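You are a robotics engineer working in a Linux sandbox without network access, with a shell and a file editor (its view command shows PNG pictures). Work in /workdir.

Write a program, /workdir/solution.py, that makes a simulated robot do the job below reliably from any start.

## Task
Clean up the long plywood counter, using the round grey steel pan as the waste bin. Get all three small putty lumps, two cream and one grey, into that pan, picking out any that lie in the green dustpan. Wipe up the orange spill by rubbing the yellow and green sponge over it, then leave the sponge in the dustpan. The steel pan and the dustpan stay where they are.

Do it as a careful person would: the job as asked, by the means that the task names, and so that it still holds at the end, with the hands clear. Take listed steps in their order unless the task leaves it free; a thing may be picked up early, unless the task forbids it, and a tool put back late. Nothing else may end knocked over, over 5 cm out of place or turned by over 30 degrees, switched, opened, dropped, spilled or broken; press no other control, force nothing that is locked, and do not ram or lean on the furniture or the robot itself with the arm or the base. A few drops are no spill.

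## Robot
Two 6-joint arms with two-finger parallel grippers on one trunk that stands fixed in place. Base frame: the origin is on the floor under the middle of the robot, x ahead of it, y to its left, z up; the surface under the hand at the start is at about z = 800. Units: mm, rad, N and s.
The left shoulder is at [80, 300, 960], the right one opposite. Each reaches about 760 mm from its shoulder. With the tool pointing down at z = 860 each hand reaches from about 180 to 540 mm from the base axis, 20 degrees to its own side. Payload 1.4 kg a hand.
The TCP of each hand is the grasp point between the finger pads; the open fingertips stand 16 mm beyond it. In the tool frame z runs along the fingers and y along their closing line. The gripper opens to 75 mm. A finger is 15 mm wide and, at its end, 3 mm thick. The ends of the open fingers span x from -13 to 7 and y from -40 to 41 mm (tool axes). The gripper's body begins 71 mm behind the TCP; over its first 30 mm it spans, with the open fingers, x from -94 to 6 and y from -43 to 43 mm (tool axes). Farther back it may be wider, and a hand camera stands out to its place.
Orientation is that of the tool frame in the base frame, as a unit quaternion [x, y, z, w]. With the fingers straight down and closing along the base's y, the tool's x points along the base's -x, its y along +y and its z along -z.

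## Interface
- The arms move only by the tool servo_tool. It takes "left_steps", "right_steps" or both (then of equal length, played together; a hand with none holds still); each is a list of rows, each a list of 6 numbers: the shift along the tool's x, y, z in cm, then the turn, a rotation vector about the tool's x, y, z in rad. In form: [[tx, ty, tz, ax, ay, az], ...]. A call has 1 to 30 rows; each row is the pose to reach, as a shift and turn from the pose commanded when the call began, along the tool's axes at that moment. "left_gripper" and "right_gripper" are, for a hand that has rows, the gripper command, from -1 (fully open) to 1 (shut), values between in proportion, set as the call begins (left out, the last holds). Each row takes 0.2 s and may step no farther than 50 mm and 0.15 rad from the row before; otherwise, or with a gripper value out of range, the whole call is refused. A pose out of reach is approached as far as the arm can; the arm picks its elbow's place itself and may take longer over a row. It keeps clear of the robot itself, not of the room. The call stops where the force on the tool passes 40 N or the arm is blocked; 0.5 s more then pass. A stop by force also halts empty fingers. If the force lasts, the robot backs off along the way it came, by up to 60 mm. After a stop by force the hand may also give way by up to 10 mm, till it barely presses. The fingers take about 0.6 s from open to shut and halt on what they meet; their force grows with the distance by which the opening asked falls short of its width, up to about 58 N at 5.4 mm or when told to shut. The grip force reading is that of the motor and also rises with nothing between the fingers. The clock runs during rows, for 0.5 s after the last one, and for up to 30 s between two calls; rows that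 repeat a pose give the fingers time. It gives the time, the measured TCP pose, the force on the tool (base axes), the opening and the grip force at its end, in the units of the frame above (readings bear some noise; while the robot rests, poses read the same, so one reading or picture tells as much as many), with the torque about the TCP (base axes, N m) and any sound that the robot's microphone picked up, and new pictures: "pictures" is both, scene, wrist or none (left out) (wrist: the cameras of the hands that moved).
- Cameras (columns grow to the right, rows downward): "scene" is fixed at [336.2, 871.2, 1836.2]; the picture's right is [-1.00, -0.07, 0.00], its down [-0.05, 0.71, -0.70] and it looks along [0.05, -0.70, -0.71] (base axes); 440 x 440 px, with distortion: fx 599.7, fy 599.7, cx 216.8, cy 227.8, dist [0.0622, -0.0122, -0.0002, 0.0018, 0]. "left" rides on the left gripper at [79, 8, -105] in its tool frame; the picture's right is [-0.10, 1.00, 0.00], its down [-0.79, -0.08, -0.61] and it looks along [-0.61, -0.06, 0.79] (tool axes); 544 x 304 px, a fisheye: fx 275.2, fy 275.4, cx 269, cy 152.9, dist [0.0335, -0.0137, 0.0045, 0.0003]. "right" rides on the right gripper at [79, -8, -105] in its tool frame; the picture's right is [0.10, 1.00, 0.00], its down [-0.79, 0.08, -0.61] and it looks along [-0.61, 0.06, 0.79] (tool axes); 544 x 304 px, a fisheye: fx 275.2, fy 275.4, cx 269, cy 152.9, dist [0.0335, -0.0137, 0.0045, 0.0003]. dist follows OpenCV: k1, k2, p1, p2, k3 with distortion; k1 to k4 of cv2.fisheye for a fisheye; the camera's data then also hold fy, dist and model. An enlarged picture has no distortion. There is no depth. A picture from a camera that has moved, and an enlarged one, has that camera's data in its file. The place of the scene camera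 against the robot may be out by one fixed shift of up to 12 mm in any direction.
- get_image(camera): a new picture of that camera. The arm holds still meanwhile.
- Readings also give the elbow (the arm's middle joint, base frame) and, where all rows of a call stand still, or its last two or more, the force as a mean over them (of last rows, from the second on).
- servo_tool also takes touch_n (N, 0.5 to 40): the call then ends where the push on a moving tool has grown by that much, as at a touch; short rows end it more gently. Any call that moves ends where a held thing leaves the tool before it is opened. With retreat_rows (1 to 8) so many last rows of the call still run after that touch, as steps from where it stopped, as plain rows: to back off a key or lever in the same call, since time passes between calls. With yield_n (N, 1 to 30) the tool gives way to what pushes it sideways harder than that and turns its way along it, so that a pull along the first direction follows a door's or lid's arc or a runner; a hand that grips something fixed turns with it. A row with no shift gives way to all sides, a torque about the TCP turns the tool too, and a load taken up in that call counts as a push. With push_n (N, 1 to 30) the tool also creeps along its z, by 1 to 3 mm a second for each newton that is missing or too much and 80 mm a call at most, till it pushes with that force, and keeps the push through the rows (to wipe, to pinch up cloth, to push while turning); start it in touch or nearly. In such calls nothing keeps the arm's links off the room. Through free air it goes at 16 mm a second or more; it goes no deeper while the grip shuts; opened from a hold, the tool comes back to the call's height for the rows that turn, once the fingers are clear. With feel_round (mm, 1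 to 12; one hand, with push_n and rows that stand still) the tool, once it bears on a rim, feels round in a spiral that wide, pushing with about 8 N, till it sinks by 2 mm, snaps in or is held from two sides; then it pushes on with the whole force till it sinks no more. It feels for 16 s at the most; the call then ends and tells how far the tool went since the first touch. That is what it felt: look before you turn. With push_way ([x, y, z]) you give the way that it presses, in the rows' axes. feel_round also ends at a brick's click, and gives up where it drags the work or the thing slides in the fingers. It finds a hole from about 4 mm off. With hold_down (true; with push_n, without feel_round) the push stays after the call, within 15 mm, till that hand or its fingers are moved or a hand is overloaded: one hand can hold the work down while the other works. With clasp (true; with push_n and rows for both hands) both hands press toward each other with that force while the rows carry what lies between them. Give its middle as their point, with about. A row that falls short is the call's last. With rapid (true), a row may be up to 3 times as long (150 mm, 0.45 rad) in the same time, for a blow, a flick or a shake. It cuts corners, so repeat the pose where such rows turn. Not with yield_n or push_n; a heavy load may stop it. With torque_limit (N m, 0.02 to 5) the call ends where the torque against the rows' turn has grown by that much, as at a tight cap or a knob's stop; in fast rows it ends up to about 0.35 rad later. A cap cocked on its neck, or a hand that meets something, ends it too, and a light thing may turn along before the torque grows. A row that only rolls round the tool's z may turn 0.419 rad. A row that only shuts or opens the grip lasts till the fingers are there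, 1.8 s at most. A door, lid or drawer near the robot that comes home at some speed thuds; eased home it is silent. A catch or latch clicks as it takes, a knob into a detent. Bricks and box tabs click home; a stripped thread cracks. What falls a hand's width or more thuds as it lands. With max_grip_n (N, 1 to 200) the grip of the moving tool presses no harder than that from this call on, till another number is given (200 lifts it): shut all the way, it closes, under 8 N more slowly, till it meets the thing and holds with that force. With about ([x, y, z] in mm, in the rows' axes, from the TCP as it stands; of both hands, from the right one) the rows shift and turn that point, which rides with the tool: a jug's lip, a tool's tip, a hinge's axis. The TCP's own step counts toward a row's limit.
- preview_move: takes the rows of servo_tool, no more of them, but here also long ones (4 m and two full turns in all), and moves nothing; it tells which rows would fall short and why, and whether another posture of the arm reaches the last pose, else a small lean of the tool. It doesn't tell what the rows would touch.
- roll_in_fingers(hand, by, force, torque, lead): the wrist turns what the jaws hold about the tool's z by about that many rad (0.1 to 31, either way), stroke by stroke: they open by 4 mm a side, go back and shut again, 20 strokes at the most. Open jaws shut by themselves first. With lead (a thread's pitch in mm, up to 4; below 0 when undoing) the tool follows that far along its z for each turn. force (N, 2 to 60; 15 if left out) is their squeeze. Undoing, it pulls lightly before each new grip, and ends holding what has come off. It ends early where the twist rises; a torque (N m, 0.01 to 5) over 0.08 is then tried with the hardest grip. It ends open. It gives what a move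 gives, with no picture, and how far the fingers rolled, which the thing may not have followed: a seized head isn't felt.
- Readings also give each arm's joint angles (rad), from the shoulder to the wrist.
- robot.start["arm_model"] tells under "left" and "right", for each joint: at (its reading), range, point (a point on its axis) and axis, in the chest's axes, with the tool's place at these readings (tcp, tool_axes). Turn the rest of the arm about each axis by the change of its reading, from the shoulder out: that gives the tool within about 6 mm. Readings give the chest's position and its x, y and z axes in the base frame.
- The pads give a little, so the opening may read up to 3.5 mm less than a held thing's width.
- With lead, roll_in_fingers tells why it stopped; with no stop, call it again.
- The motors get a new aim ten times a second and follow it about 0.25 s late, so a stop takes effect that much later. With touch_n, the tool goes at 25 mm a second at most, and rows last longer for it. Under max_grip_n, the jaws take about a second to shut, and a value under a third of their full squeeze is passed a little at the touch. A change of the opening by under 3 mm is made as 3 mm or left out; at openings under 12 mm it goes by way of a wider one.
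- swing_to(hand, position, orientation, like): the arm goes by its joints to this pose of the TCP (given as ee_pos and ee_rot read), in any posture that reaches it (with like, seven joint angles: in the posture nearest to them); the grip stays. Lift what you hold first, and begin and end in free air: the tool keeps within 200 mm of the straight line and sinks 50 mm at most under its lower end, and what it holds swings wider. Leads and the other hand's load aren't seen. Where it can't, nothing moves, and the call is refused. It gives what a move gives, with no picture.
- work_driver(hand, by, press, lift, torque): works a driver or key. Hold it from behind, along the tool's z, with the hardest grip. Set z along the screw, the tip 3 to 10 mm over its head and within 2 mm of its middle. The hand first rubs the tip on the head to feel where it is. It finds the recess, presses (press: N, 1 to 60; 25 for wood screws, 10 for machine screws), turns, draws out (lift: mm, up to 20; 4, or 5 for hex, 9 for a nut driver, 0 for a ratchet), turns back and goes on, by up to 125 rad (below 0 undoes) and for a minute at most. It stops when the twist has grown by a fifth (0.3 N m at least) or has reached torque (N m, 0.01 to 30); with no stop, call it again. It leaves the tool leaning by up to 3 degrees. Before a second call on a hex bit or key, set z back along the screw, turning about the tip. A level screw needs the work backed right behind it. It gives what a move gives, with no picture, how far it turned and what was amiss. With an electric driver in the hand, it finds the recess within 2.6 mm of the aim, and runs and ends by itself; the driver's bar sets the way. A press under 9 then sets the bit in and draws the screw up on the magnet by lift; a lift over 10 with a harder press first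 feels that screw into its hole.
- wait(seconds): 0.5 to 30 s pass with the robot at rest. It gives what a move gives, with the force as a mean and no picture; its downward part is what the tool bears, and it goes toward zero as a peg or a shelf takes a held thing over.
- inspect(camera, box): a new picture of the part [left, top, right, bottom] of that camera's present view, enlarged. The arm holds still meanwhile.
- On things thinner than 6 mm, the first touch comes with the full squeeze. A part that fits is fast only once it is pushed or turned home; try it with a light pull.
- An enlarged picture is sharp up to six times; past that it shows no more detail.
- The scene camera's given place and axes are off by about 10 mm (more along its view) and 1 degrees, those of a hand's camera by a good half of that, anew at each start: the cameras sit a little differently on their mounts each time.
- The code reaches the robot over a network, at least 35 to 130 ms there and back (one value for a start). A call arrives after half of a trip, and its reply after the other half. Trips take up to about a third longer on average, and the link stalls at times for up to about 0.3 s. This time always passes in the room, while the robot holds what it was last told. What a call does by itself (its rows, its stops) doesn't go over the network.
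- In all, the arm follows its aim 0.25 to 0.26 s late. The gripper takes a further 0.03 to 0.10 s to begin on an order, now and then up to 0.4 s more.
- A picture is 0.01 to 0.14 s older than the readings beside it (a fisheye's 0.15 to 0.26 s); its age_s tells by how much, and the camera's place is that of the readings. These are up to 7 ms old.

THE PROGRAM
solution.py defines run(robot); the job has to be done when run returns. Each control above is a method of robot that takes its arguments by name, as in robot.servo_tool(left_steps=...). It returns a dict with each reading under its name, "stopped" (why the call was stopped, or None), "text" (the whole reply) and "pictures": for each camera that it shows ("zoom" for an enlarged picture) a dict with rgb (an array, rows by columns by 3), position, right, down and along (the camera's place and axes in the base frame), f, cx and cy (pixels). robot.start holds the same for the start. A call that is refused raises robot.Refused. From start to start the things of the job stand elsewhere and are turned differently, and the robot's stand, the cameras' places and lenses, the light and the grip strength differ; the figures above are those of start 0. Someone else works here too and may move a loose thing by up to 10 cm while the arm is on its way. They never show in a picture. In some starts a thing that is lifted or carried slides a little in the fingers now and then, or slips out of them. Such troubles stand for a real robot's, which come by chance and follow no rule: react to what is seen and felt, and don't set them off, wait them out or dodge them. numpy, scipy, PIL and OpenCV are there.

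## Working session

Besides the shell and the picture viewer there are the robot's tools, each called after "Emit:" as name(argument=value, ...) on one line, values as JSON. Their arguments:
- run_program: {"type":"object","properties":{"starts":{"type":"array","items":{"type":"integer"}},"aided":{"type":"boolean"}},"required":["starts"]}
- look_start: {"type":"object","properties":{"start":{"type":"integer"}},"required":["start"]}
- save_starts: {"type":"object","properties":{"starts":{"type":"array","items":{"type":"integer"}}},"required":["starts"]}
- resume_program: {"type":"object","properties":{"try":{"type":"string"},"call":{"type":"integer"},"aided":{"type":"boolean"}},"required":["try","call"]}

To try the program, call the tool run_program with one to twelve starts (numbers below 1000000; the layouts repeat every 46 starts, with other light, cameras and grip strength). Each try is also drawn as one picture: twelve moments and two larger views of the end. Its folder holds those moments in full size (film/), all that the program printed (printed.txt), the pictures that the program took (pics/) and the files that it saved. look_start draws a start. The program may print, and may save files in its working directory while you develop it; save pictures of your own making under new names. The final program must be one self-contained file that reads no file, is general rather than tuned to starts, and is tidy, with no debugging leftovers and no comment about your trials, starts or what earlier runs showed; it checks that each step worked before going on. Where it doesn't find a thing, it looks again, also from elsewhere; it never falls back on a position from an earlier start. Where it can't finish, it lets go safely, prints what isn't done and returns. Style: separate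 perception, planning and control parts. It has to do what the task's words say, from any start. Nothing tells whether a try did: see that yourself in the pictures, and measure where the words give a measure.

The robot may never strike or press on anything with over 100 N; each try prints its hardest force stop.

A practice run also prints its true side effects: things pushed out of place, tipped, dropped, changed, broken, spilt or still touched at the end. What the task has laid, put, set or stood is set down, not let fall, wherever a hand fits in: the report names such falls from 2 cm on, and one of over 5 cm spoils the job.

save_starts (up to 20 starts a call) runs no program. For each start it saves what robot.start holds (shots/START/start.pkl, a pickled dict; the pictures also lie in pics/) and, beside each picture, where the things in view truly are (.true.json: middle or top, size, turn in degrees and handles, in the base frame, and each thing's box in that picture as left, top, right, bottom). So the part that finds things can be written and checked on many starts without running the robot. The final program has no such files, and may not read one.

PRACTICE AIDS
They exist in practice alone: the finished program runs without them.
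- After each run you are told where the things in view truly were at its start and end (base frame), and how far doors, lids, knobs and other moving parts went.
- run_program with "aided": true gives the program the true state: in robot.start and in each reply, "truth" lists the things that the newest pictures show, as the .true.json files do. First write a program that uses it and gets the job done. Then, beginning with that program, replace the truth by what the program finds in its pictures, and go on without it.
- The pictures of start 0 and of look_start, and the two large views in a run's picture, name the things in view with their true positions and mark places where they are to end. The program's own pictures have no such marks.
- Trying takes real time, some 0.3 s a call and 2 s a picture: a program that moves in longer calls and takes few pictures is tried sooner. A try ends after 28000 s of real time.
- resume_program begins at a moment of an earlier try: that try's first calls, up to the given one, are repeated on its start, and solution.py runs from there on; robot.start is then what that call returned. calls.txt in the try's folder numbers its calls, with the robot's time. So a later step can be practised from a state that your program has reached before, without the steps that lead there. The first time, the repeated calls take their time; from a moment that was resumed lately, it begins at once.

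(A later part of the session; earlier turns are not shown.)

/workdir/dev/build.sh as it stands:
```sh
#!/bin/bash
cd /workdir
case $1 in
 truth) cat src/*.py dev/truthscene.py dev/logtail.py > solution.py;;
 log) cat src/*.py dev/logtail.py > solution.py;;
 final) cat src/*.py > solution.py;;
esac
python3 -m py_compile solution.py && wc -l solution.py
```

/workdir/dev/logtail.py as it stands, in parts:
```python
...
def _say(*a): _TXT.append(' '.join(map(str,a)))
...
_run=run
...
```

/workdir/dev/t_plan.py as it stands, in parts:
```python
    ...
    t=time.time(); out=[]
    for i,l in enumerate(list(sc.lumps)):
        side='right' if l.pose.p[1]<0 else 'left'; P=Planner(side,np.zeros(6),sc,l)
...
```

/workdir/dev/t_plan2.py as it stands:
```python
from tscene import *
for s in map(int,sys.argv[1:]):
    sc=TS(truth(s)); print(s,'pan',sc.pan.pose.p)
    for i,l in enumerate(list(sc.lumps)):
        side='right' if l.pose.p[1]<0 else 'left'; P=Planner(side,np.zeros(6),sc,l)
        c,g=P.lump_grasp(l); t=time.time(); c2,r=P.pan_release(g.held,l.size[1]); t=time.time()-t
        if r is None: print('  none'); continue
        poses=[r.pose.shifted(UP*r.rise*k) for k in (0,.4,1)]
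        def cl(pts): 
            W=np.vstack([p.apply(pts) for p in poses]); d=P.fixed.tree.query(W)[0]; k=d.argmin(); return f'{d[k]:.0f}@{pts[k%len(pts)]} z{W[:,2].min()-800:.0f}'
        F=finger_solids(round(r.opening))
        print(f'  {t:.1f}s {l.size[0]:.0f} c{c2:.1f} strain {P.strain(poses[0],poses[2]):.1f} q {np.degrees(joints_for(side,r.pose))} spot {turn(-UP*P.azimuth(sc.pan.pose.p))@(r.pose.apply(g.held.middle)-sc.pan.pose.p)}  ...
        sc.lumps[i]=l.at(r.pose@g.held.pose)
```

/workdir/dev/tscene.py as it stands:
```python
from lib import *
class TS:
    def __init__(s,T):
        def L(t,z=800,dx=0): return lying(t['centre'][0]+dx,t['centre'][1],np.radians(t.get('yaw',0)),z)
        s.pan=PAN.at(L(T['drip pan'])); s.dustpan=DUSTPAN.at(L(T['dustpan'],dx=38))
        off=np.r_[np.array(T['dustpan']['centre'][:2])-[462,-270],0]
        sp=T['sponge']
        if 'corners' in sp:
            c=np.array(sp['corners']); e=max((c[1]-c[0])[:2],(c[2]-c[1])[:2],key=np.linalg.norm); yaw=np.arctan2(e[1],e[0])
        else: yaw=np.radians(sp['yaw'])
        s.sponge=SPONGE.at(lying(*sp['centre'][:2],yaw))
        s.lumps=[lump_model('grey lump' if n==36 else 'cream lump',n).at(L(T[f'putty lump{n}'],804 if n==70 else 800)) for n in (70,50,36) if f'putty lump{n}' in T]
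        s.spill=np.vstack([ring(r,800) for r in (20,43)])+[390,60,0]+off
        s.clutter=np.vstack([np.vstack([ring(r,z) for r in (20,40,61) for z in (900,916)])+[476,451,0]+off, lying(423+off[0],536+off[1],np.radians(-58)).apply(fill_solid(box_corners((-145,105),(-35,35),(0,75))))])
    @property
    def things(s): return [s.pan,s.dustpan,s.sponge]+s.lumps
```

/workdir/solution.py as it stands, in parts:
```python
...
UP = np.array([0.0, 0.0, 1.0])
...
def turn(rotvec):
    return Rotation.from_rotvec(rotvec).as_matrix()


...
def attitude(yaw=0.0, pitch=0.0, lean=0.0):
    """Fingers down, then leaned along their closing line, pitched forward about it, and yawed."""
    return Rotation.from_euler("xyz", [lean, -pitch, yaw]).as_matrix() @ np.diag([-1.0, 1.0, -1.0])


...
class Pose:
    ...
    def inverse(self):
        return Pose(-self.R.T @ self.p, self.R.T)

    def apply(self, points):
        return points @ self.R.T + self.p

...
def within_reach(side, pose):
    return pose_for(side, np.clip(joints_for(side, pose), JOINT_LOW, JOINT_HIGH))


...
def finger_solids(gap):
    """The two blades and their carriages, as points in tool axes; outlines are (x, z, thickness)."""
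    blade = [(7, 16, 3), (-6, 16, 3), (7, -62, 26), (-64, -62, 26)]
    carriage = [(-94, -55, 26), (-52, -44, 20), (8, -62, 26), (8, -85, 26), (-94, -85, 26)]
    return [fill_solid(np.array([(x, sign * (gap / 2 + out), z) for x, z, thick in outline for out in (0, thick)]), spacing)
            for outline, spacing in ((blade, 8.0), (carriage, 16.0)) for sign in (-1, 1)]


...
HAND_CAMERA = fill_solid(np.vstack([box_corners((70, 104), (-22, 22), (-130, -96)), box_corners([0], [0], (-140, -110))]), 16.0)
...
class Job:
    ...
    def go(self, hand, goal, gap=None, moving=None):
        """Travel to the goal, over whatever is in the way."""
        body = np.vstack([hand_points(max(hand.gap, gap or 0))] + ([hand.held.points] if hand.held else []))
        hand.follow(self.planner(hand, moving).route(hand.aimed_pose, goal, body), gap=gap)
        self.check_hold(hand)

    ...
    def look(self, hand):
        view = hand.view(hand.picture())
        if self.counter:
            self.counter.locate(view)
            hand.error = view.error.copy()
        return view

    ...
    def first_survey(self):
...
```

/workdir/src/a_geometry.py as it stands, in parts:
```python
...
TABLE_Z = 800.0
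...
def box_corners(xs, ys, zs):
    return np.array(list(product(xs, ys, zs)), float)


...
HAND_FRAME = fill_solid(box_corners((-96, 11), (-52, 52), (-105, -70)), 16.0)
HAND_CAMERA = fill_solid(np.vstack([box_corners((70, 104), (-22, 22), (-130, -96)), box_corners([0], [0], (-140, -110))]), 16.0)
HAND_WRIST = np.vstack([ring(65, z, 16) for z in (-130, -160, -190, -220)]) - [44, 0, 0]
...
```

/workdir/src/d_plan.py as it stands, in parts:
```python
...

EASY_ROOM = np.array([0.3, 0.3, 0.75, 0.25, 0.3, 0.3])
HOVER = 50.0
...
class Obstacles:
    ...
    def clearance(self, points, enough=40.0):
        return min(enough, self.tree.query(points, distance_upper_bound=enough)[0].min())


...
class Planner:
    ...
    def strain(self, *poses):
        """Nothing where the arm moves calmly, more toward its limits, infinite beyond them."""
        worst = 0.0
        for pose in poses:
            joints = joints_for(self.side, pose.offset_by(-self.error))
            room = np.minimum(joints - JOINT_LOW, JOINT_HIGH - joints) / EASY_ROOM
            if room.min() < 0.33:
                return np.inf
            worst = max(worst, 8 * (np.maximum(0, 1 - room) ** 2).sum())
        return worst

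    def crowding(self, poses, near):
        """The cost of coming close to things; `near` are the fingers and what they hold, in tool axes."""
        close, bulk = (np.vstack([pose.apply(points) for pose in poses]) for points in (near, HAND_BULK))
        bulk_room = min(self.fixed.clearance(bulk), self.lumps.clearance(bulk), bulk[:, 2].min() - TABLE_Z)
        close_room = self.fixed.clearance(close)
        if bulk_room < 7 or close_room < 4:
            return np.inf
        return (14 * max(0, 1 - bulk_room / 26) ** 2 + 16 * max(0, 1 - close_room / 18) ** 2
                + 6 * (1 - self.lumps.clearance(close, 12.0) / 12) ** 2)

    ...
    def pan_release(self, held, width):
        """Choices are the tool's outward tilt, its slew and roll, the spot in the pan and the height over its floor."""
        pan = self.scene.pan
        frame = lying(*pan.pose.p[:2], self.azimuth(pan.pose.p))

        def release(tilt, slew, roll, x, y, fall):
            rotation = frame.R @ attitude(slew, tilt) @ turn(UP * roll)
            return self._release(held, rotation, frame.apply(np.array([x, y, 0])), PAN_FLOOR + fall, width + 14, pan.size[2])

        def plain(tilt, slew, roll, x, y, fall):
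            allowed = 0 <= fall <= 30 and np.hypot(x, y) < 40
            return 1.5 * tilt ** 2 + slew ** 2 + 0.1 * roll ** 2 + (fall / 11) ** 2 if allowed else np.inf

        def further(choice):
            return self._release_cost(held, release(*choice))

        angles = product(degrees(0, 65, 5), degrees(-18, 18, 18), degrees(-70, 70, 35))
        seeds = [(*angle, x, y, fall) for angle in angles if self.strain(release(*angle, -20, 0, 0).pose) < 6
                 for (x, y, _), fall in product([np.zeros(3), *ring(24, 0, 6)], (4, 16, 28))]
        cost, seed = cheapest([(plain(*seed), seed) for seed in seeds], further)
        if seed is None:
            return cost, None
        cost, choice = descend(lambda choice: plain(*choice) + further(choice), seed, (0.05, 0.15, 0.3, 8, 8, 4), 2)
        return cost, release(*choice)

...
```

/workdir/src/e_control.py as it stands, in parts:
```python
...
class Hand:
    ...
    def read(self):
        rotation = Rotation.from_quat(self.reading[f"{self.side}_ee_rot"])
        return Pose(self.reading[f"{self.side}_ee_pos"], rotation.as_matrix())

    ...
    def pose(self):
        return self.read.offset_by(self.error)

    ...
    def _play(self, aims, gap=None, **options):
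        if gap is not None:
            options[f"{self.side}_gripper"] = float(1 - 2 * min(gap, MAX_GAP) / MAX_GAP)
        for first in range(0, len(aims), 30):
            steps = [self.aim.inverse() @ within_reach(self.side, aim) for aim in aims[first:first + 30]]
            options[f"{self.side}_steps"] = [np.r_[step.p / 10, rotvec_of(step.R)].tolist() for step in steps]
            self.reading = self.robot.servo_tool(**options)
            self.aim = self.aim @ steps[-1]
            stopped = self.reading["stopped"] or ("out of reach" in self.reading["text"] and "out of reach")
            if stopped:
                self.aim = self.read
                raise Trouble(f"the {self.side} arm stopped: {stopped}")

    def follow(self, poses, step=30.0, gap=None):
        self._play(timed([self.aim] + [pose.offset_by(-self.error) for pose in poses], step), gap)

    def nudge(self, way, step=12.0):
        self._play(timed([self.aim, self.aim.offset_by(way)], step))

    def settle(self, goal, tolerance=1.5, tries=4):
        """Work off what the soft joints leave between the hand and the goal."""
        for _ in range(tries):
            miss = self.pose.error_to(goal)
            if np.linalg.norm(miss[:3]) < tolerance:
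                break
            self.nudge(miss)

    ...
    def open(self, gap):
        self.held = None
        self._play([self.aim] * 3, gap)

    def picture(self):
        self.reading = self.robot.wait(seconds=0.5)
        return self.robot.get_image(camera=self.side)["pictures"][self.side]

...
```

Emit:
run_program(starts=[0,43,5,34], aided=true)

```text
start 0: the program crashed; ended at 247 s after 127 calls; force stops 0; side effects: sponge was laid on the spill, not wiped over it; picture: runs/011_start0/film.png
truly, at the start (base frame, mm): putty lump middle [550.0, -270.0, 818.0], turned -90.0 degrees; drip pan middle [617.0, 20.0, 825.0], turned 158.0 degrees; putty lump middle [484.0, 295.0, 810.0], turned 60.0 degrees; putty lump middle [394.0, 182.0, 807.0], turned -145.0 degrees; sponge middle [397.0, -42.0, 816.0]; dustpan middle [512.0, -270.0, 832.0], turned 0.0 degrees; disc sander switch middle [476.0, 530.0, 871.0], slid to -0.0 (shut 0.0, open 12.0); disc sander middle [473.0, 536.0, 856.0], turned -58.0 degrees; masonry bit middle [770.0, 199.0, 805.0], turned -82.0 degrees
truly, at the end (base frame, mm): putty lump middle [593.0, 52.0, 816.0], turned 44.0 degrees; drip pan middle [618.0, 20.0, 825.0], turned 158.0 degrees; putty lump middle [579.0, 8.0, 816.0], turned -34.0 degrees; putty lump middle [658.0, 20.0, 811.0], turned 20.0 degrees; sponge middle [397.0, -42.0, 816.0]; dustpan middle [512.0, -270.0, 832.0], turned 0.0 degrees; disc sander switch middle [476.0, 530.0, 871.0], slid to -0.0 (shut 0.0, open 12.0); masonry bit middle [770.0, 199.0, 805.0], turned -82.0 degrees; disc sander middle [473.0, 536.0, 856.0], turned -58.0 degrees
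truly, parts that move: disc sander switch slides from 0 (shut) to 12 (open) mm: -0 at the start, -0 to -0 on the way, -0 at the end
Traceback (most recent call last):
  File "solution.py", line 1080, in run
    try: _run(r)
         ~~~~^^^
  File "solution.py", line 1008, in run
    Job(robot).do()
    ~~~~~~~~~~~~~^^
  File "solution.py", line 990, in do
    self.survey()
    ~~~~~~~~~~~^^
  File "solution.py", line 895, in survey
    self.scene.update([view for hand in self.hands.values() for view in self.tour(hand)], self.counter)
                                                                        ~~~~~~~~~^^^^^^
  File "solution.py", line 874, in tour
    self.go(hand, station(hand.side, *viewpoint), gap=LOOKING_GAP)
    ~~~~~~~^^^^^^^^^^^^^^^^^^^^^^^^^^^^^^^^^^^^^^^^^^^^^^^^^^^^^^^
  File "solution.py", line 858, in go
    hand.follow(self.planner(hand, moving).route(hand.aimed_pose, goal, body), gap=gap)
    ~~~~~~~~~~~^^^^^^^^^^^^^^^^^^^^^^^^^^^^^^^^^^^^^^^^^^^^^^^^^^^^^^^^^^^^^^^^^^^^^^^^
  File "solution.py", line 1065, in g
    try: r=f(s,*a,**k); return r
           ~^^^^^^^^^^
  File "solution.py", line 788, in follow
    self._play(timed([self.aim] + [pose.offset_by(-self.error) for pose in poses], step), gap)
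    ~~~~~~~~~~^^^^^^^^^^^^^^^^^^^^^^^^^^^^^^^^^^^^^^^^^^^^^^^^^^^^^^^^^^^^^^^^^^^^^^^^^^^^^^^^
  File "solution.py", line 780, in _play
    self.reading = self.robot.servo_tool(**options)
                   ~~~~~~~~~~~~~~~~~~~~~^^^^^^^^^^^
  File "solution.py", line 1055, in g
    r=f(**k); s.log.append((name,k,r))
Refused: row 1 steps farther than a row can; nothing moved

start 43: the program crashed; ended at 242 s after 134 calls; force stops 0; side effects: sponge was laid on the spill, not wiped over it; picture: runs/011_start43/film.png
truly, at the start (base frame, mm): putty lump middle [550.0, -270.0, 818.0], turned -90.0 degrees; drip pan middle [700.0, 9.0, 825.0], turned 164.0 degrees; putty lump middle [653.0, 161.0, 810.0], turned -60.0 degrees; putty lump middle [579.0, 161.0, 807.0], turned 68.0 degrees; sponge middle [457.0, -57.0, 816.0]; dustpan middle [512.0, -270.0, 832.0], turned 0.0 degrees; disc sander switch middle [476.0, 530.0, 871.0], slid to -0.0 (shut 0.0, open 12.0); disc sander middle [473.0, 536.0, 856.0], turned -58.0 degrees; masonry bit middle [770.0, 199.0, 805.0], turned -82.0 degrees
truly, at the end (base frame, mm): putty lump middle [683.0, 12.0, 818.0], turned 32.0 degrees; drip pan middle [698.0, 8.0, 825.0], turned 164.0 degrees; putty lump middle [680.0, 47.0, 814.0], turned 20.0 degrees; putty lump middle [729.0, 14.0, 812.0], turned 65.0 degrees; sponge middle [457.0, -57.0, 816.0]; dustpan middle [512.0, -270.0, 832.0], turned 0.0 degrees; masonry bit middle [770.0, 199.0, 805.0], turned -82.0 degrees; disc sander middle [473.0, 536.0, 856.0], turned -58.0 degrees
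truly, parts that move: disc sander switch slides from 0 (shut) to 12 (open) mm: -0 at the start, -0 to -0 on the way, -0 at the end
Traceback (most recent call last):
  File "solution.py", line 1080, in run
    try: _run(r)
         ~~~~^^^
  File "solution.py", line 1008, in run
    Job(robot).do()
    ~~~~~~~~~~~~~^^
  File "solution.py", line 990, in do
    self.survey()
    ~~~~~~~~~~~^^
  File "solution.py", line 895, in survey
    self.scene.update([view for hand in self.hands.values() for view in self.tour(hand)], self.counter)
                                                                        ~~~~~~~~~^^^^^^
  File "solution.py", line 874, in tour
    self.go(hand, station(hand.side, *viewpoint), gap=LOOKING_GAP)
    ~~~~~~~^^^^^^^^^^^^^^^^^^^^^^^^^^^^^^^^^^^^^^^^^^^^^^^^^^^^^^^
  File "solution.py", line 858, in go
    hand.follow(self.planner(hand, moving).route(hand.aimed_pose, goal, body), gap=gap)
    ~~~~~~~~~~~^^^^^^^^^^^^^^^^^^^^^^^^^^^^^^^^^^^^^^^^^^^^^^^^^^^^^^^^^^^^^^^^^^^^^^^^
  File "solution.py", line 1065, in g
    try: r=f(s,*a,**k); return r
           ~^^^^^^^^^^
  File "solution.py", line 788, in follow
    self._play(timed([self.aim] + [pose.offset_by(-self.error) for pose in poses], step), gap)
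    ~~~~~~~~~~^^^^^^^^^^^^^^^^^^^^^^^^^^^^^^^^^^^^^^^^^^^^^^^^^^^^^^^^^^^^^^^^^^^^^^^^^^^^^^^^
  File "solution.py", line 780, in _play
    self.reading = self.robot.servo_tool(**options)
                   ~~~~~~~~~~~~~~~~~~~~~^^^^^^^^^^^
  File "solution.py", line 1055, in g
    r=f(**k); s.log.append((name,k,r))
Refused: row 1 steps farther than a row can; nothing moved

start 5: the program crashed; ended at 255 s after 136 calls; force stops 0; side effects: sponge was laid on the spill, not wiped over it; putty lump was let fall 3 cm into its place; picture: runs/011_start5/film.png
truly, at the start (base frame, mm): putty lump middle [550.0, -220.0, 818.0], turned -90.0 degrees; drip pan middle [631.0, 45.0, 825.0], turned -19.0 degrees; putty lump middle [608.0, 277.0, 810.0], turned -139.0 degrees; putty lump middle [491.0, 385.0, 807.0], turned -123.0 degrees; sponge middle [406.0, 2.0, 816.0]; dustpan middle [512.0, -220.0, 832.0], turned 0.0 degrees; disc sander switch middle [476.0, 580.0, 871.0], slid to -0.0 (shut 0.0, open 12.0); disc sander middle [473.0, 586.0, 856.0], turned -58.0 degrees; masonry bit middle [770.0, 249.0, 805.0], turned -82.0 degrees
truly, at the end (base frame, mm): putty lump middle [615.0, 11.0, 825.0], turned -41.0 degrees; drip pan middle [631.0, 45.0, 825.0], turned -19.0 degrees; putty lump middle [652.0, 6.0, 814.0], turned -157.0 degrees; putty lump middle [631.0, 44.0, 811.0], turned 158.0 degrees; sponge middle [406.0, 2.0, 816.0]; dustpan middle [512.0, -220.0, 832.0], turned 0.0 degrees; masonry bit middle [770.0, 249.0, 805.0], turned -82.0 degrees
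truly, parts that move: disc sander switch slides from 0 (shut) to 12 (open) mm: -0 at the start, -0 to -0 on the way, -0 at the end
Traceback (most recent call last):
  File "solution.py", line 1080, in run
    try: _run(r)
         ~~~~^^^
  File "solution.py", line 1008, in run
    Job(robot).do()
    ~~~~~~~~~~~~~^^
  File "solution.py", line 990, in do
    self.survey()
    ~~~~~~~~~~~^^
  File "solution.py", line 895, in survey
    self.scene.update([view for hand in self.hands.values() for view in self.tour(hand)], self.counter)
                                                                        ~~~~~~~~~^^^^^^
  File "solution.py", line 874, in tour
    self.go(hand, station(hand.side, *viewpoint), gap=LOOKING_GAP)
    ~~~~~~~^^^^^^^^^^^^^^^^^^^^^^^^^^^^^^^^^^^^^^^^^^^^^^^^^^^^^^^
  File "solution.py", line 858, in go
    hand.follow(self.planner(hand, moving).route(hand.aimed_pose, goal, body), gap=gap)
    ~~~~~~~~~~~^^^^^^^^^^^^^^^^^^^^^^^^^^^^^^^^^^^^^^^^^^^^^^^^^^^^^^^^^^^^^^^^^^^^^^^^
  File "solution.py", line 1065, in g
    try: r=f(s,*a,**k); return r
           ~^^^^^^^^^^
  File "solution.py", line 788, in follow
    self._play(timed([self.aim] + [pose.offset_by(-self.error) for pose in poses], step), gap)
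    ~~~~~~~~~~^^^^^^^^^^^^^^^^^^^^^^^^^^^^^^^^^^^^^^^^^^^^^^^^^^^^^^^^^^^^^^^^^^^^^^^^^^^^^^^^
  File "solution.py", line 780, in _play
    self.reading = self.robot.servo_tool(**options)
                   ~~~~~~~~~~~~~~~~~~~~~^^^^^^^^^^^
  File "solution.py", line 1055, in g
    r=f(**k); s.log.append((name,k,r))
Refused: row 1 steps farther than a row can; nothing moved

start 34: the program crashed; ended at 226 s after 129 calls; force stops 0; side effects: sponge was laid on the spill, not wiped over it; putty lump was let fall 3 cm into its place; putty lump was let fall 3 cm into its place; putty lump was let fall 3 cm into its place; picture: runs/011_start34/film.png
truly, at the start (base frame, mm): putty lump middle [550.0, -220.0, 818.0], turned -90.0 degrees; drip pan middle [699.0, 3.0, 825.0], turned 105.0 degrees; putty lump middle [559.0, 155.0, 810.0], turned -148.0 degrees; putty lump middle [475.0, 364.0, 807.0], turned -156.0 degrees; sponge middle [530.0, -19.0, 816.0]; dustpan middle [512.0, -220.0, 832.0], turned 0.0 degrees; disc sander switch middle [476.0, 580.0, 871.0], slid to -0.0 (shut 0.0, open 12.0); disc sander middle [473.0, 586.0, 856.0], turned -58.0 degrees; masonry bit middle [770.0, 249.0, 805.0], turned -82.0 degrees
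truly, at the end (base frame, mm): putty lump middle [717.0, -12.0, 818.0], turned -109.0 degrees; drip pan middle [699.0, 3.0, 825.0], turned 105.0 degrees; putty lump middle [673.0, 25.0, 817.0], turned 158.0 degrees; putty lump middle [722.0, 41.0, 810.0], turned -10.0 degrees; sponge middle [530.0, -19.0, 816.0]; dustpan middle [512.0, -220.0, 832.0], turned 0.0 degrees; masonry bit middle [770.0, 249.0, 805.0], turned -82.0 degrees; disc sander switch middle [476.0, 580.0, 871.0], slid to -0.0 (shut 0.0, open 12.0); disc sander middle [473.0, 586.0, 856.0], turned -58.0 degrees
truly, parts that move: disc sander switch slides from 0 (shut) to 12 (open) mm: -0 at the start, -0 to -0 on the way, -0 at the end
Traceback (most recent call last):
  File "solution.py", line 1080, in run
    try: _run(r)
         ~~~~^^^
  File "solution.py", line 1008, in run
    Job(robot).do()
    ~~~~~~~~~~~~~^^
  File "solution.py", line 990, in do
    self.survey()
    ~~~~~~~~~~~^^
  File "solution.py", line 895, in survey
    self.scene.update([view for hand in self.hands.values() for view in self.tour(hand)], self.counter)
                                                                        ~~~~~~~~~^^^^^^
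  File "solution.py", line 874, in tour
    self.go(hand, station(hand.side, *viewpoint), gap=LOOKING_GAP)
    ~~~~~~~^^^^^^^^^^^^^^^^^^^^^^^^^^^^^^^^^^^^^^^^^^^^^^^^^^^^^^^
  File "solution.py", line 858, in go
    hand.follow(self.planner(hand, moving).route(hand.aimed_pose, goal, body), gap=gap)
    ~~~~~~~~~~~^^^^^^^^^^^^^^^^^^^^^^^^^^^^^^^^^^^^^^^^^^^^^^^^^^^^^^^^^^^^^^^^^^^^^^^^
  File "solution.py", line 1065, in g
    try: r=f(s,*a,**k); return r
           ~^^^^^^^^^^
  File "solution.py", line 788, in follow
    self._play(timed([self.aim] + [pose.offset_by(-self.error) for pose in poses], step), gap)
    ~~~~~~~~~~^^^^^^^^^^^^^^^^^^^^^^^^^^^^^^^^^^^^^^^^^^^^^^^^^^^^^^^^^^^^^^^^^^^^^^^^^^^^^^^^
  File "solution.py", line 780, in _play
    self.reading = self.robot.servo_tool(**options)
                   ~~~~~~~~~~~~~~~~~~~~~^^^^^^^^^^^
  File "solution.py", line 1055, in g
    r=f(**k); s.log.append((name,k,r))
Refused: row 1 steps farther than a row can; nothing moved
```

```bash
cd /workdir; python3 - <<'E'
s=open('src/e_control.py').read()
s=s.replace('''            steps = [self.aim.inverse() @ within_reach(self.side, aim) for aim in aims[first:first + 30]]
''','''            rows = [within_reach(self.side, aim) for aim in aims[first:first + 30]]
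            steps = [self.aim.inverse() @ row for row in rows]
''').replace("self.aim = self.aim @ steps[-1]","self.aim = rows[-1]")
open('src/e_control.py','w').write(s)
s=open('dev/logtail.py').read()
s=s.replace('''    try: _run(r)
''','''    try: _run(r)
    except Exception as e:
        import traceback; _say(traceback.format_exc()); print('CRASH',repr(e))
''')
open('dev/logtail.py','w').write(s)
E
cat > dev/e6.py <<'E'

def run(robot):
    j=Job(robot); j.first_survey(); h=j.hands['left']; d=np.radians
    for tilt,roll in ((55,0),(65,0),(65,35),(65,-35)):
        R=attitude(d(-10),d(tilt))@turn(UP*d(roll)); g=Pose([660,205,900],R)
        j.go(h,g,gap=30); v=j.look(h); out=[]
        low=(HAND_CAMERA@R[2]).min(); h.settle(Pose([660,205,800-low+12],R))
        for k in range(9):
            h.nudge(np.r_[0,0,-4,0,0,0]); out.append(h.pose.apply(HAND_CAMERA)[:,2].min()-800)
        print(tilt,roll,f'match {v.match:.2f} cam model z',np.array(out),'finger z',h.pose.apply(np.vstack(finger_solids(30)))[:,2].min().round()-800,'lens z',(h.pose@h.mount).p[2].round()-800,(h.pose@h.given_mount).p[2].round()-800)
        robot.get_image(camera='scene'); hh=j.hands['right']
        if roll==0:
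            j.go(hh,Pose([470,-60,900],attitude(d(80),d(25)))); hh.picture()
        h.follow([g])
E
cat src/*.py dev/truthscene.py dev/e6.py dev/logtail.py > solution.py; grep -v follow runs/011_start34/trace.txt | tail -n +1 | cut -c1-130
```

```text
  look #48 0.90 [-5.  -1.4  6.8] [ 1.6 -1.6 -0.2]
  settle 2 #50 t88 l [472.2 361.6 839.4] lag [-1.8 -2.1 -5.2] q3 1.86 gap 45.6 miss [-0.5  0.   0.4]
  look #52 0.87 [-5.3 -2.   7.4] [ 1.7 -1.5 -0.4]
SQUEEZE #56 t96 l [476.4 359.2 820.3] lag [ -6.3   0.9 -11.4] q3 1.91 gap 18.2 20.8
  look #60 0.76 [-4.1  0.5  5.2] [ 1.2 -2.6 -0.3]
  settle 3 #64 t113 l [662.8  19.6 891.5] lag [-1.6 -0.3 -6. ] q3 0.84 gap 16.2 miss [-1.5  1.  -1.3]
  settle 2 #66 t116 l [670.4  16.5 873.1] lag [ 0.9 -1.1 -3.8] q3 0.77 gap 16.2 miss [-2.1  0.9 -0.1]
OPEN #68 t119 l [677.   12.8 852. ] lag [ 1.  -0.6 -4.2] q3 0.70 gap 31.4
  look #73 0.83 [-5.5 -5.3  4.9] [ 1.7 -2.2 -0.5]
  settle 1 #74 t130 l [554.9 153.1 845.9] lag [2.1 3.  5.2] q3 1.10 gap 53.2 miss [ 0.7 -0.2 -1.6]
  look #76 0.83 [-5.6 -4.9  5.4] [ 1.8 -2.1 -0.3]
SQUEEZE #80 t138 l [557.4 153.6 822.3] lag [-1.3  1.9 -4.9] q3 1.17 gap 25.8 21.0
  look #84 0.73 [-4.  -1.6  4.6] [ 1.5 -2.5 -0. ]
  settle 3 #88 t154 l [656.   21.6 890.6] lag [ 0.2 -0.7 -1.1] q3 0.92 gap 25.8 miss [-0.5  1.2  1.9]
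  settle 1 #89 t156 l [660.9  19.9 877.6] lag [ 1.6 -1.  -3. ] q3 0.86 gap 25.8 miss [ 1.4 -0.3 -1.9]
OPEN #91 t160 l [671.7  15.  856.8] lag [ 0.7 -0.3 -5. ] q3 0.77 gap 39.8
  look #97 0.84 [-2.8 -2.3  1. ] [ 1.  -0.4 -0.1]
  settle 4 #101 t182 r [ 546.8 -221.7  855.4] lag [1.5 1.5 2.2] q3 1.02 gap 64.7 miss [2.3 0.3 2.8]
  look #103 0.84 [-3.2 -1.6  1.1] [ 1.  -0.5 -0.1]
SQUEEZE #107 t190 r [ 549.8 -221.1  825.7] lag [-2.2  0.1 -5.2] q3 1.10 gap 37.0 20.5
  look #111 0.71 [-2.8 -3.7 -1.3] [ 1.1 -0.1  0.6]
  settle 1 #113 t203 r [680.8 -39.7 898.3] lag [ 1.5  2.2 -2.5] q3 0.90 gap 37.2 miss [-0.3 -0.3 -1.2]
  settle 2 #115 t205 r [688.2 -35.8 880.7] lag [1.9 3.2 1.6] q3 0.82 gap 37.2 miss [-1.1 -0.4 -0.4]
OPEN #117 t209 r [694.7 -32.4 859.1] lag [2.7 4.1 1.8] q3 0.74 gap 51.2
  look #122 0.96 [0.1 1.  1.4] [ 2.1 -2.  -1. ]
  look #125 0.87 [-2.4 -1.5  3.9] [ 2.3 -1.3 -0.7]
  look #128 0.89 [ 0.2 -4.1  3.1] [ 1.8 -2.1 -0.6]
```

Emit:
run_program(starts=[0], aided=true)

```text
start 0: the program ran to its end; ended at 178 s after 119 calls; force stops 0; side effects: sponge was laid on the spill, not wiped over it; picture: runs/012_start0/film.png
truly, at the start (base frame, mm): putty lump middle [550.0, -270.0, 818.0], turned -90.0 degrees; drip pan middle [617.0, 20.0, 825.0], turned 158.0 degrees; putty lump middle [484.0, 295.0, 810.0], turned 60.0 degrees; putty lump middle [394.0, 182.0, 807.0], turned -145.0 degrees; sponge middle [397.0, -42.0, 816.0]; dustpan middle [512.0, -270.0, 832.0], turned 0.0 degrees; disc sander switch middle [476.0, 530.0, 871.0], slid to -0.0 (shut 0.0, open 12.0); disc sander middle [473.0, 536.0, 856.0], turned -58.0 degrees; masonry bit middle [770.0, 199.0, 805.0], turned -82.0 degrees
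truly, at the end (base frame, mm): putty lump middle [550.0, -270.0, 818.0], turned -90.0 degrees; drip pan middle [617.0, 20.0, 825.0], turned 158.0 degrees; putty lump middle [484.0, 295.0, 810.0], turned 60.0 degrees; putty lump middle [394.0, 182.0, 807.0], turned -145.0 degrees; sponge middle [397.0, -42.0, 816.0]; dustpan middle [512.0, -270.0, 832.0], turned 0.0 degrees; masonry bit middle [770.0, 199.0, 805.0], turned -82.0 degrees; disc sander middle [473.0, 536.0, 856.0], turned -58.0 degrees
truly, parts that move: disc sander switch slides from 0 (shut) to 12 (open) mm: -0 at the start, -0 to -0 on the way, -0 at the end
55 0 match 0.68 cam model z [  9.    5.9   1.7  -1.4  -6.   -9.6 -13.6 -14.9 -16.3] finger z 0.0 lens z 10.0 9.0
65 0 match 0.61 cam model z [  6.6   2.   -0.   -2.5  -6.7 -11.6 -15.2 -16.1 -16.4] finger z 23.0 lens z 10.0 10.0
65 35 match 0.77 cam model z [  7.6   4.9   0.9  -1.2  -6.2 -10.6 -14.4 -18.8 -22. ] finger z 7.0 lens z 17.0 15.0
65 -35 match 0.84 cam model z [  8.2   4.7   0.7  -3.1  -8.  -12.8 -17.1 -18.2 -18.3] finger z 10.0 lens z 10.0 11.0
```

```bash
cd /workdir; python3 - <<'E'
s=open('src/a_geometry.py').read()
s=s.replace("box_corners((70, 104), (-22, 22), (-130, -96)), box_corners([0], [0], (-140, -110))","box_corners((66, 91), (-20, 20), (-125, -98)), box_corners([0], [0], (-140, -110))")
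open('src/a_geometry.py','w').write(s)
s=open('src/d_plan.py').read()
s=s.replace("EASY_ROOM = np.array([0.3, 0.3, 0.75,","EASY_ROOM = np.array([0.3, 0.3, 0.68,").replace("if room.min() < 0.33:","if room.min() < 0.36:")
s=s.replace("+ (fall / 11) ** 2 if allowed","+ (fall / 12) ** 2 + (fall / 16) ** 4 if allowed")
s=s.replace("(4, 16, 28))]","(4, 14, 24))]")
s=s.replace('''        bulk_room = min(self.fixed.clearance(bulk), self.lumps.clearance(bulk), bulk[:, 2].min() - TABLE_Z)''','''        bulk_room = min(self.fixed.clearance(bulk), self.lumps.clearance(bulk), 1.5 * (bulk[:, 2].min() - TABLE_Z))''')
open('src/d_plan.py','w').write(s)
E
sed -i 's/for i,l in enumerate(list(sc.lumps)):/sc.lumps.reverse()\n    for i,l in enumerate(list(sc.lumps)):/' dev/t_plan.py dev/t_plan2.py; python3 dev/t_plan2.py 5 34 32 43 22 | cut -c1-250
```

```text
5 pan [631.  45. 800.]Traceback (most recent call last):
  File "/workdir/dev/t_plan2.py", line 9, in <module>
    poses=[r.pose.shifted(UP*r.rise*k) for k in (0,.4,1)]
                             ^^^^^^
AttributeError: 'Release' object has no attribute 'rise'. Did you mean: 'raised'?
```

```bash
cd /workdir; sed -i 's/poses=\[r.pose.shifted(UP\*r.rise\*k) for k in (0,.4,1)\]/poses=[r.raised(k) for k in (0,.35,.7,1)]/; s/poses\[2\]/poses[-1]/; s/ frame {cl(HAND_FRAME)}//; s/ wr {cl(HAND_WRIST)}/ fall {r.pose.apply(g.held.points)[:,2].min()-803:.0f}/' dev/t_plan2.py; python3 dev/t_plan2.py 5 34 32 43 22 | tr -s ' '| cut -c1-250
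```

```text
5 pan [631. 45. 800.]
 2.8s 36 c1.4 strain 0.1 q [-24.1 61.8 52.5 25. -0. -0. ] spot [ 4. -0. 18.1] blade 18@[ 7. 40.6 -54.9] z11 carr 20@[ 8. -43. -62.] z70 lump 41 cam 43@[ 52.8 16. -100.4] z43 fall 8
 4.6s 50 c5.5 strain 0.5 q [-24.4 64.6 46.4 30.5 1.5 -1.9] spot [ 4. -0. 18.4] blade 16@[ 7. -42.3 -47.8] z10 carr 19@[ 8. 47. -62.] z70 lump 34 cam 43@[ 52.8 -16. -100.4] z46 fall 5
 3.4s 70 c7.6 strain 0.1 q [30.2 65.1 51.1 7.5 4.3 -2.9] spot [20. 0. 44.] blade 21@[ 7. -47.3 -47.8] z33 carr 24@[ 8. -52. -62.] z75 lump 25 cam 32@[ 52.8 16. -100.4] z26 fall 14
34 pan [699. 3. 800.]
 2.2s 36 c10.1 strain 1.9 q [-24.9 72.3 37.4 15.4 -0. 0. ] spot [-2. -0. 31.8] blade 12@[ 7. 35.9 -40.7] z26 carr 19@[ 8. 17. -62.] z70 lump 36 cam 29@[ 66. -20. -98.] z22 fall 19
 2.7s 50 c14.4 strain 2.0 q [-25.4 73.1 36.6 14.6 2.1 -1.5] spot [ 0. 0. 32.7] blade 10@[ 7. 40.7 -40.7] z24 carr 16@[ 8. -21. -62.] z67 lump 31 cam 23@[ 66. -20. -98.] z19 fall 16
 2.9s 70 c17.9 strain 1.5 q [24.3 68.7 39.1 20.2 4.2 5.3] spot [-22. 4. 52.4] blade 12@[ 7. -40.2 -26.5] z38 carr 38@[ 8. -26. -62.] z82 lump 12 cam 16@[ 91. 6.7 -98. ] z43 fall 24
32 pan [702. 11. 800.]
 2.0s 36 c9.2 strain 1.8 q [-24.2 72.1 37.6 15.3 0. 0. ] spot [-2. -0. 34.7] blade 12@[ 7. -35.9 -40.7] z26 carr 19@[ 8. 17. -62.] z70 lump 38 cam 52@[ 26.4 8. -105.2] z23 fall 18
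 2.6s 50 c15.9 strain 2.3 q [-24.7 73.8 35.4 14.4 2.2 -1.5] spot [ 4. -0. 32.9] blade 12@[ 7. -42.3 -47.8] z26 carr 17@[ 8. -34. -62.] z68 lump 34 cam 45@[ 26.4 -8. -105.2] z19 fall 18
 2.0s 70 c13.1 strain 0.3 q [ 21.5 65.9 49.1 7.7 19.1 -11.9] spot [-24. -4. 52.8] blade 10@[ 7. 37.8 -19.5] z42 carr 37@[ 8. -26. -62.] z81 lump 11 cam 23@[ 91. -20. -125.] z28 fall 22
43 pan [700. 9. 800.]
 1.5s 36 c7.6 strain 1.9 q [-24.4 72.4 36.9 15.7 -0.1 0.1] spot [ 2. 0. 35.3] blade 13@[ 7. 38.3 -47.8] z27 carr 20@[ 8. -30. -62.] z71 lump 45 cam 51@[ 26.4 -8. -105.2] z23 fall 16
 2.6s 50 c14.5 strain 1.3 q [-25.3 71. 40.7 11.2 4.3 -2.8] spot [ 2. 0. 35.1] blade 13@[ 7. 40.7 -40.7] z29 carr 20@[ 8. -34. -62.] z71 lump 33 cam 49@[ 26.4 -8. -105.2] z21 fall 20
 2.2s 70 c11.0 strain 1.0 q [27.7 70.9 42.1 6.7 -9.1 5.2] spot [ 0. 0. 46.2] blade 13@[ 7. -45.7 -40.7] z35 carr 22@[ 8. -26. -62.] z73 lump 29 cam 39@[ 91. 20. -125.] z18 fall 15
22 pan [657. -62. 800.]
 1.5s 36 c8.1 strain 1.4 q [-31.6 70.8 39.7 15.2 2.1 -1.5] spot [ 0. 0. 32.7] blade 13@[ 7. 35.9 -40.7] z26 carr 20@[ 8. -30. -62.] z71 lump 39 cam 51@[ 26.4 8. -105.2] z24 fall 18
 2.7s 50 c14.7 strain 1.6 q [-31.2 71.7 38.8 13.7 -0. -0. ] spot [ 4. -0. 34.8] blade 13@[ 7. 42.3 -47.8] z27 carr 19@[ 8. -34. -62.] z70 lump 35 cam 46@[ 26.4 -8. -105.2] z21 fall 20
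 3.8s 70 c6.5 strain 0.3 q [21.7 64.4 48.3 20.2 0. -0. ] spot [16. -0. 34.9] blade 21@[ 7. -45.7 -40.7] z23 carr 25@[ 8. -52. -62.] z76 lump 24 cam 36@[ 52.8 16. -100.4] z39 fall 8
```

```bash
cd /workdir; dev/build.sh truth
```

```text
1085 solution.py
```

Emit:
run_program(starts=[0,12,34,19,28,15,3,32], aided=true)

```text
start 0: the program ran to its end; ended at 447 s after 216 calls; force stops 0; side effects: none; picture: runs/013_start0/film.png
truly, at the start (base frame, mm): putty lump middle [550.0, -270.0, 818.0], turned -90.0 degrees; drip pan middle [617.0, 20.0, 825.0], turned 158.0 degrees; putty lump middle [484.0, 295.0, 810.0], turned 60.0 degrees; putty lump middle [394.0, 182.0, 807.0], turned -145.0 degrees; sponge middle [397.0, -42.0, 816.0]; dustpan middle [512.0, -270.0, 832.0], turned 0.0 degrees; disc sander switch middle [476.0, 530.0, 871.0], slid to -0.0 (shut 0.0, open 12.0); disc sander middle [473.0, 536.0, 856.0], turned -58.0 degrees; masonry bit middle [770.0, 199.0, 805.0], turned -82.0 degrees
truly, at the end (base frame, mm): putty lump middle [613.0, 13.0, 826.0], turned 15.0 degrees; drip pan middle [617.0, 20.0, 825.0], turned 158.0 degrees; putty lump middle [644.0, 29.0, 814.0], turned -5.0 degrees; sponge middle [567.0, -271.0, 820.0]; dustpan middle [512.0, -270.0, 832.0], turned 0.0 degrees; disc sander switch middle [476.0, 530.0, 871.0], slid to -0.0 (shut 0.0, open 12.0); disc sander middle [473.0, 536.0, 856.0], turned -58.0 degrees
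truly, parts that move: disc sander switch slides from 0 (shut) to 12 (open) mm: -0 at the start, -0 to -0 on the way, -0 at the end

start 12: the program ran to its end; ended at 424 s after 216 calls; force stops 0; side effects: none; picture: runs/013_start12/film.png
truly, at the start (base frame, mm): putty lump middle [550.0, -270.0, 818.0], turned -90.0 degrees; drip pan middle [628.0, 8.0, 825.0], turned -114.0 degrees; putty lump middle [547.0, 177.0, 810.0], turned 80.0 degrees; putty lump middle [499.0, 333.0, 807.0], turned 79.0 degrees; sponge middle [396.0, -78.0, 816.0]; dustpan middle [512.0, -270.0, 832.0], turned 0.0 degrees; disc sander switch middle [476.0, 530.0, 871.0], slid to -0.0 (shut 0.0, open 12.0); disc sander middle [473.0, 536.0, 856.0], turned -58.0 degrees; masonry bit middle [770.0, 199.0, 805.0], turned -82.0 degrees
truly, at the end (base frame, mm): putty lump middle [646.0, 23.0, 818.0], turned 29.0 degrees; drip pan middle [628.0, 8.0, 825.0], turned -114.0 degrees; putty lump middle [600.0, -1.0, 816.0], turned -64.0 degrees; putty lump middle [646.0, -13.0, 811.0], turned 80.0 degrees; sponge middle [550.0, -271.0, 820.0]; dustpan middle [512.0, -270.0, 832.0], turned 0.0 degrees; disc sander switch middle [476.0, 530.0, 871.0], slid to -0.0 (shut 0.0, open 12.0); disc sander middle [473.0, 536.0, 856.0], turned -58.0 degrees
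truly, parts that move: disc sander switch slides from 0 (shut) to 12 (open) mm: -0 at the start, -0 to -0 on the way, -0 at the end

start 34: the program ran to its end; ended at 401 s after 203 calls; force stops 0; side effects: none; picture: runs/013_start34/film.png
truly, at the start (base frame, mm): putty lump middle [550.0, -220.0, 818.0], turned -90.0 degrees; drip pan middle [699.0, 3.0, 825.0], turned 105.0 degrees; putty lump middle [559.0, 155.0, 810.0], turned -148.0 degrees; putty lump middle [475.0, 364.0, 807.0], turned -156.0 degrees; sponge middle [530.0, -19.0, 816.0]; dustpan middle [512.0, -220.0, 832.0], turned 0.0 degrees; disc sander switch middle [476.0, 580.0, 871.0], slid to -0.0 (shut 0.0, open 12.0); disc sander middle [473.0, 586.0, 856.0], turned -58.0 degrees; masonry bit middle [770.0, 249.0, 805.0], turned -82.0 degrees
truly, at the end (base frame, mm): putty lump middle [714.0, -11.0, 818.0], turned -63.0 degrees; drip pan middle [700.0, 3.0, 825.0], turned 105.0 degrees; putty lump middle [670.0, 6.0, 814.0], turned 145.0 degrees; putty lump middle [712.0, 50.0, 810.0], turned 172.0 degrees; sponge middle [592.0, -238.0, 821.0]; dustpan middle [511.0, -222.0, 832.0], turned 0.0 degrees; disc sander switch middle [476.0, 580.0, 871.0], slid to -0.0 (shut 0.0, open 12.0); disc sander middle [473.0, 586.0, 856.0], turned -58.0 degrees
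truly, parts that move: disc sander switch slides from 0 (shut) to 12 (open) mm: -0 at the start, -0 to -0 on the way, -0 at the end

start 19: the program ran to its end; ended at 238 s after 130 calls; force stops 0; side effects: sponge was laid on the spill, not wiped over it; picture: runs/013_start19/film.png
truly, at the start (base frame, mm): putty lump middle [450.0, -220.0, 818.0], turned -90.0 degrees; drip pan middle [530.0, 135.0, 825.0], turned -149.0 degrees; putty lump middle [335.0, 223.0, 810.0], turned 91.0 degrees; putty lump middle [423.0, 367.0, 807.0], turned -106.0 degrees; sponge middle [370.0, -49.0, 816.0]; dustpan middle [412.0, -220.0, 832.0], turned 0.0 degrees; disc sander middle [373.0, 586.0, 856.0], turned -58.0 degrees; masonry bit middle [670.0, 249.0, 805.0], turned -82.0 degrees
truly, at the end (base frame, mm): putty lump middle [535.0, 164.0, 818.0], turned 21.0 degrees; drip pan middle [531.0, 136.0, 825.0], turned -149.0 degrees; putty lump middle [561.0, 121.0, 814.0], turned -175.0 degrees; putty lump middle [503.0, 142.0, 811.0], turned -26.0 degrees; sponge middle [370.0, -49.0, 816.0]; dustpan middle [412.0, -220.0, 832.0], turned 0.0 degrees; masonry bit middle [670.0, 249.0, 805.0], turned -82.0 degrees; disc sander switch middle [376.0, 580.0, 871.0], slid to -0.0 (shut 0.0, open 12.0); disc sander middle [373.0, 586.0, 856.0], turned -58.0 degrees
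truly, parts that move: disc sander switch slides from 0 (shut) to 12 (open) mm: -0 at the start, -0 to -0 on the way, -0 at the end
Not done: the left arm stopped: out of reach

start 28: the program ran to its end; ended at 423 s after 213 calls; force stops 0; side effects: none; picture: runs/013_start28/film.png
truly, at the start (base frame, mm): putty lump middle [451.0, -269.0, 818.0], turned -91.0 degrees; drip pan middle [516.0, -19.0, 825.0], turned -58.0 degrees; putty lump middle [486.0, 285.0, 810.0], turned -60.0 degrees; putty lump middle [427.0, 176.0, 807.0], turned 72.0 degrees; sponge middle [298.0, -67.0, 816.0]; dustpan middle [413.0, -269.0, 832.0], turned -1.0 degrees; disc sander switch middle [376.0, 530.0, 871.0], slid to -0.0 (shut 0.0, open 12.0); disc sander middle [373.0, 536.0, 856.0], turned -58.0 degrees; masonry bit middle [670.0, 199.0, 805.0], turned -82.0 degrees
truly, at the end (base frame, mm): putty lump middle [527.0, -16.0, 825.0], turned 23.0 degrees; drip pan middle [516.0, -19.0, 825.0], turned -58.0 degrees; putty lump middle [489.0, -42.0, 814.0], turned 14.0 degrees; putty lump middle [537.0, 1.0, 811.0], turned -27.0 degrees; sponge middle [444.0, -252.0, 820.0]; dustpan middle [413.0, -269.0, 832.0], turned -1.0 degrees; disc sander switch middle [376.0, 530.0, 871.0], slid to -0.0 (shut 0.0, open 12.0); disc sander middle [373.0, 536.0, 856.0], turned -58.0 degrees
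truly, parts that move: disc sander switch slides from 0 (shut) to 12 (open) mm: -0 at the start, -0 to -0 on the way, -0 at the end

start 15: the program ran to its end; ended at 252 s after 126 calls; force stops 0; side effects: sponge was laid on the spill, not wiped over it; picture: runs/013_start15/film.png
truly, at the start (base frame, mm): putty lump middle [500.0, -320.0, 818.0], turned -90.0 degrees; drip pan middle [611.0, -33.0, 825.0], turned 5.0 degrees; putty lump middle [505.0, 128.0, 810.0], turned -86.0 degrees; putty lump middle [359.0, 132.0, 807.0], turned -163.0 degrees; sponge middle [464.0, -126.0, 816.0]; dustpan middle [462.0, -320.0, 832.0], turned 0.0 degrees; disc sander switch middle [426.0, 480.0, 871.0], slid to -0.0 (shut 0.0, open 12.0); disc sander middle [423.0, 486.0, 856.0], turned -58.0 degrees; masonry bit middle [720.0, 149.0, 805.0], turned -82.0 degrees
truly, at the end (base frame, mm): putty lump middle [635.0, -23.0, 818.0], turned 57.0 degrees; drip pan middle [611.0, -33.0, 825.0], turned 5.0 degrees; putty lump middle [596.0, -23.0, 814.0], turned -88.0 degrees; putty lump middle [645.0, -63.0, 811.0], turned -127.0 degrees; sponge middle [464.0, -126.0, 816.0]; dustpan middle [462.0, -320.0, 832.0], turned 0.0 degrees; masonry bit middle [720.0, 149.0, 805.0], turned -82.0 degrees; disc sander switch middle [426.0, 480.0, 871.0], slid to -0.0 (shut 0.0, open 12.0); disc sander middle [423.0, 486.0, 856.0], turned -58.0 degrees
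truly, parts that move: disc sander switch slides from 0 (shut) to 12 (open) mm: -0 at the start, -0 to -0 on the way, -0 at the end
Not done: the right arm stopped: out of reach

start 3: the program ran to its end; ended at 422 s after 208 calls; force stops 0; side effects: none; picture: runs/013_start3/film.png
truly, at the start (base frame, mm): putty lump middle [500.0, -320.0, 818.0], turned -90.0 degrees; drip pan middle [592.0, -34.0, 825.0], turned -44.0 degrees; putty lump middle [437.0, 159.0, 810.0], turned 83.0 degrees; putty lump middle [341.0, 97.0, 807.0], turned -44.0 degrees; sponge middle [416.0, -110.0, 816.0]; dustpan middle [462.0, -320.0, 832.0], turned 0.0 degrees; disc sander switch middle [426.0, 480.0, 871.0], slid to -0.0 (shut 0.0, open 12.0); disc sander middle [423.0, 486.0, 856.0], turned -58.0 degrees; masonry bit middle [720.0, 149.0, 805.0], turned -82.0 degrees
truly, at the end (base frame, mm): putty lump middle [608.0, -43.0, 827.0], turned 23.0 degrees; drip pan middle [602.0, -29.0, 825.0], turned -44.0 degrees; putty lump middle [621.0, -22.0, 814.0], turned 138.0 degrees; putty lump middle [644.0, -13.0, 811.0], turned -55.0 degrees; sponge middle [499.0, -308.0, 820.0]; dustpan middle [462.0, -320.0, 832.0], turned 0.0 degrees; disc sander switch middle [426.0, 480.0, 871.0], slid to -0.0 (shut 0.0, open 12.0); disc sander middle [423.0, 486.0, 856.0], turned -58.0 degrees; chalk line reel middle [373.0, 745.0, 813.0], turned -80.0 degrees
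truly, parts that move: disc sander switch slides from 0 (shut) to 12 (open) mm: -0 at the start, -0 to -0 on the way, -0 at the end

start 32: the program ran to its end; ended at 399 s after 209 calls; force stops 0; side effects: none; picture: runs/013_start32/film.png
truly, at the start (base frame, mm): putty lump middle [550.0, -270.0, 818.0], turned -90.0 degrees; drip pan middle [702.0, 11.0, 825.0], turned 147.0 degrees; putty lump middle [648.0, 200.0, 810.0], turned 39.0 degrees; putty lump middle [526.0, 230.0, 807.0], turned -48.0 degrees; sponge middle [511.0, -62.0, 816.0]; dustpan middle [512.0, -270.0, 832.0], turned 0.0 degrees; disc sander switch middle [476.0, 530.0, 871.0], slid to -0.0 (shut 0.0, open 12.0); disc sander middle [473.0, 536.0, 856.0], turned -58.0 degrees; masonry bit middle [770.0, 199.0, 805.0], turned -82.0 degrees
truly, at the end (base frame, mm): putty lump middle [679.0, 7.0, 818.0], turned 27.0 degrees; drip pan middle [702.0, 11.0, 825.0], turned 146.0 degrees; putty lump middle [689.0, -30.0, 814.0], turned -15.0 degrees; putty lump middle [738.0, -3.0, 811.0], turned -6.0 degrees; sponge middle [573.0, -270.0, 820.0]; dustpan middle [512.0, -270.0, 832.0], turned 0.0 degrees; disc sander switch middle [476.0, 530.0, 871.0], slid to -0.0 (shut 0.0, open 12.0); disc sander middle [473.0, 536.0, 856.0], turned -58.0 degrees
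truly, parts that move: disc sander switch slides from 0 (shut) to 12 (open) mm: -0 at the start, -0 to -0 on the way, -0 at the end
```

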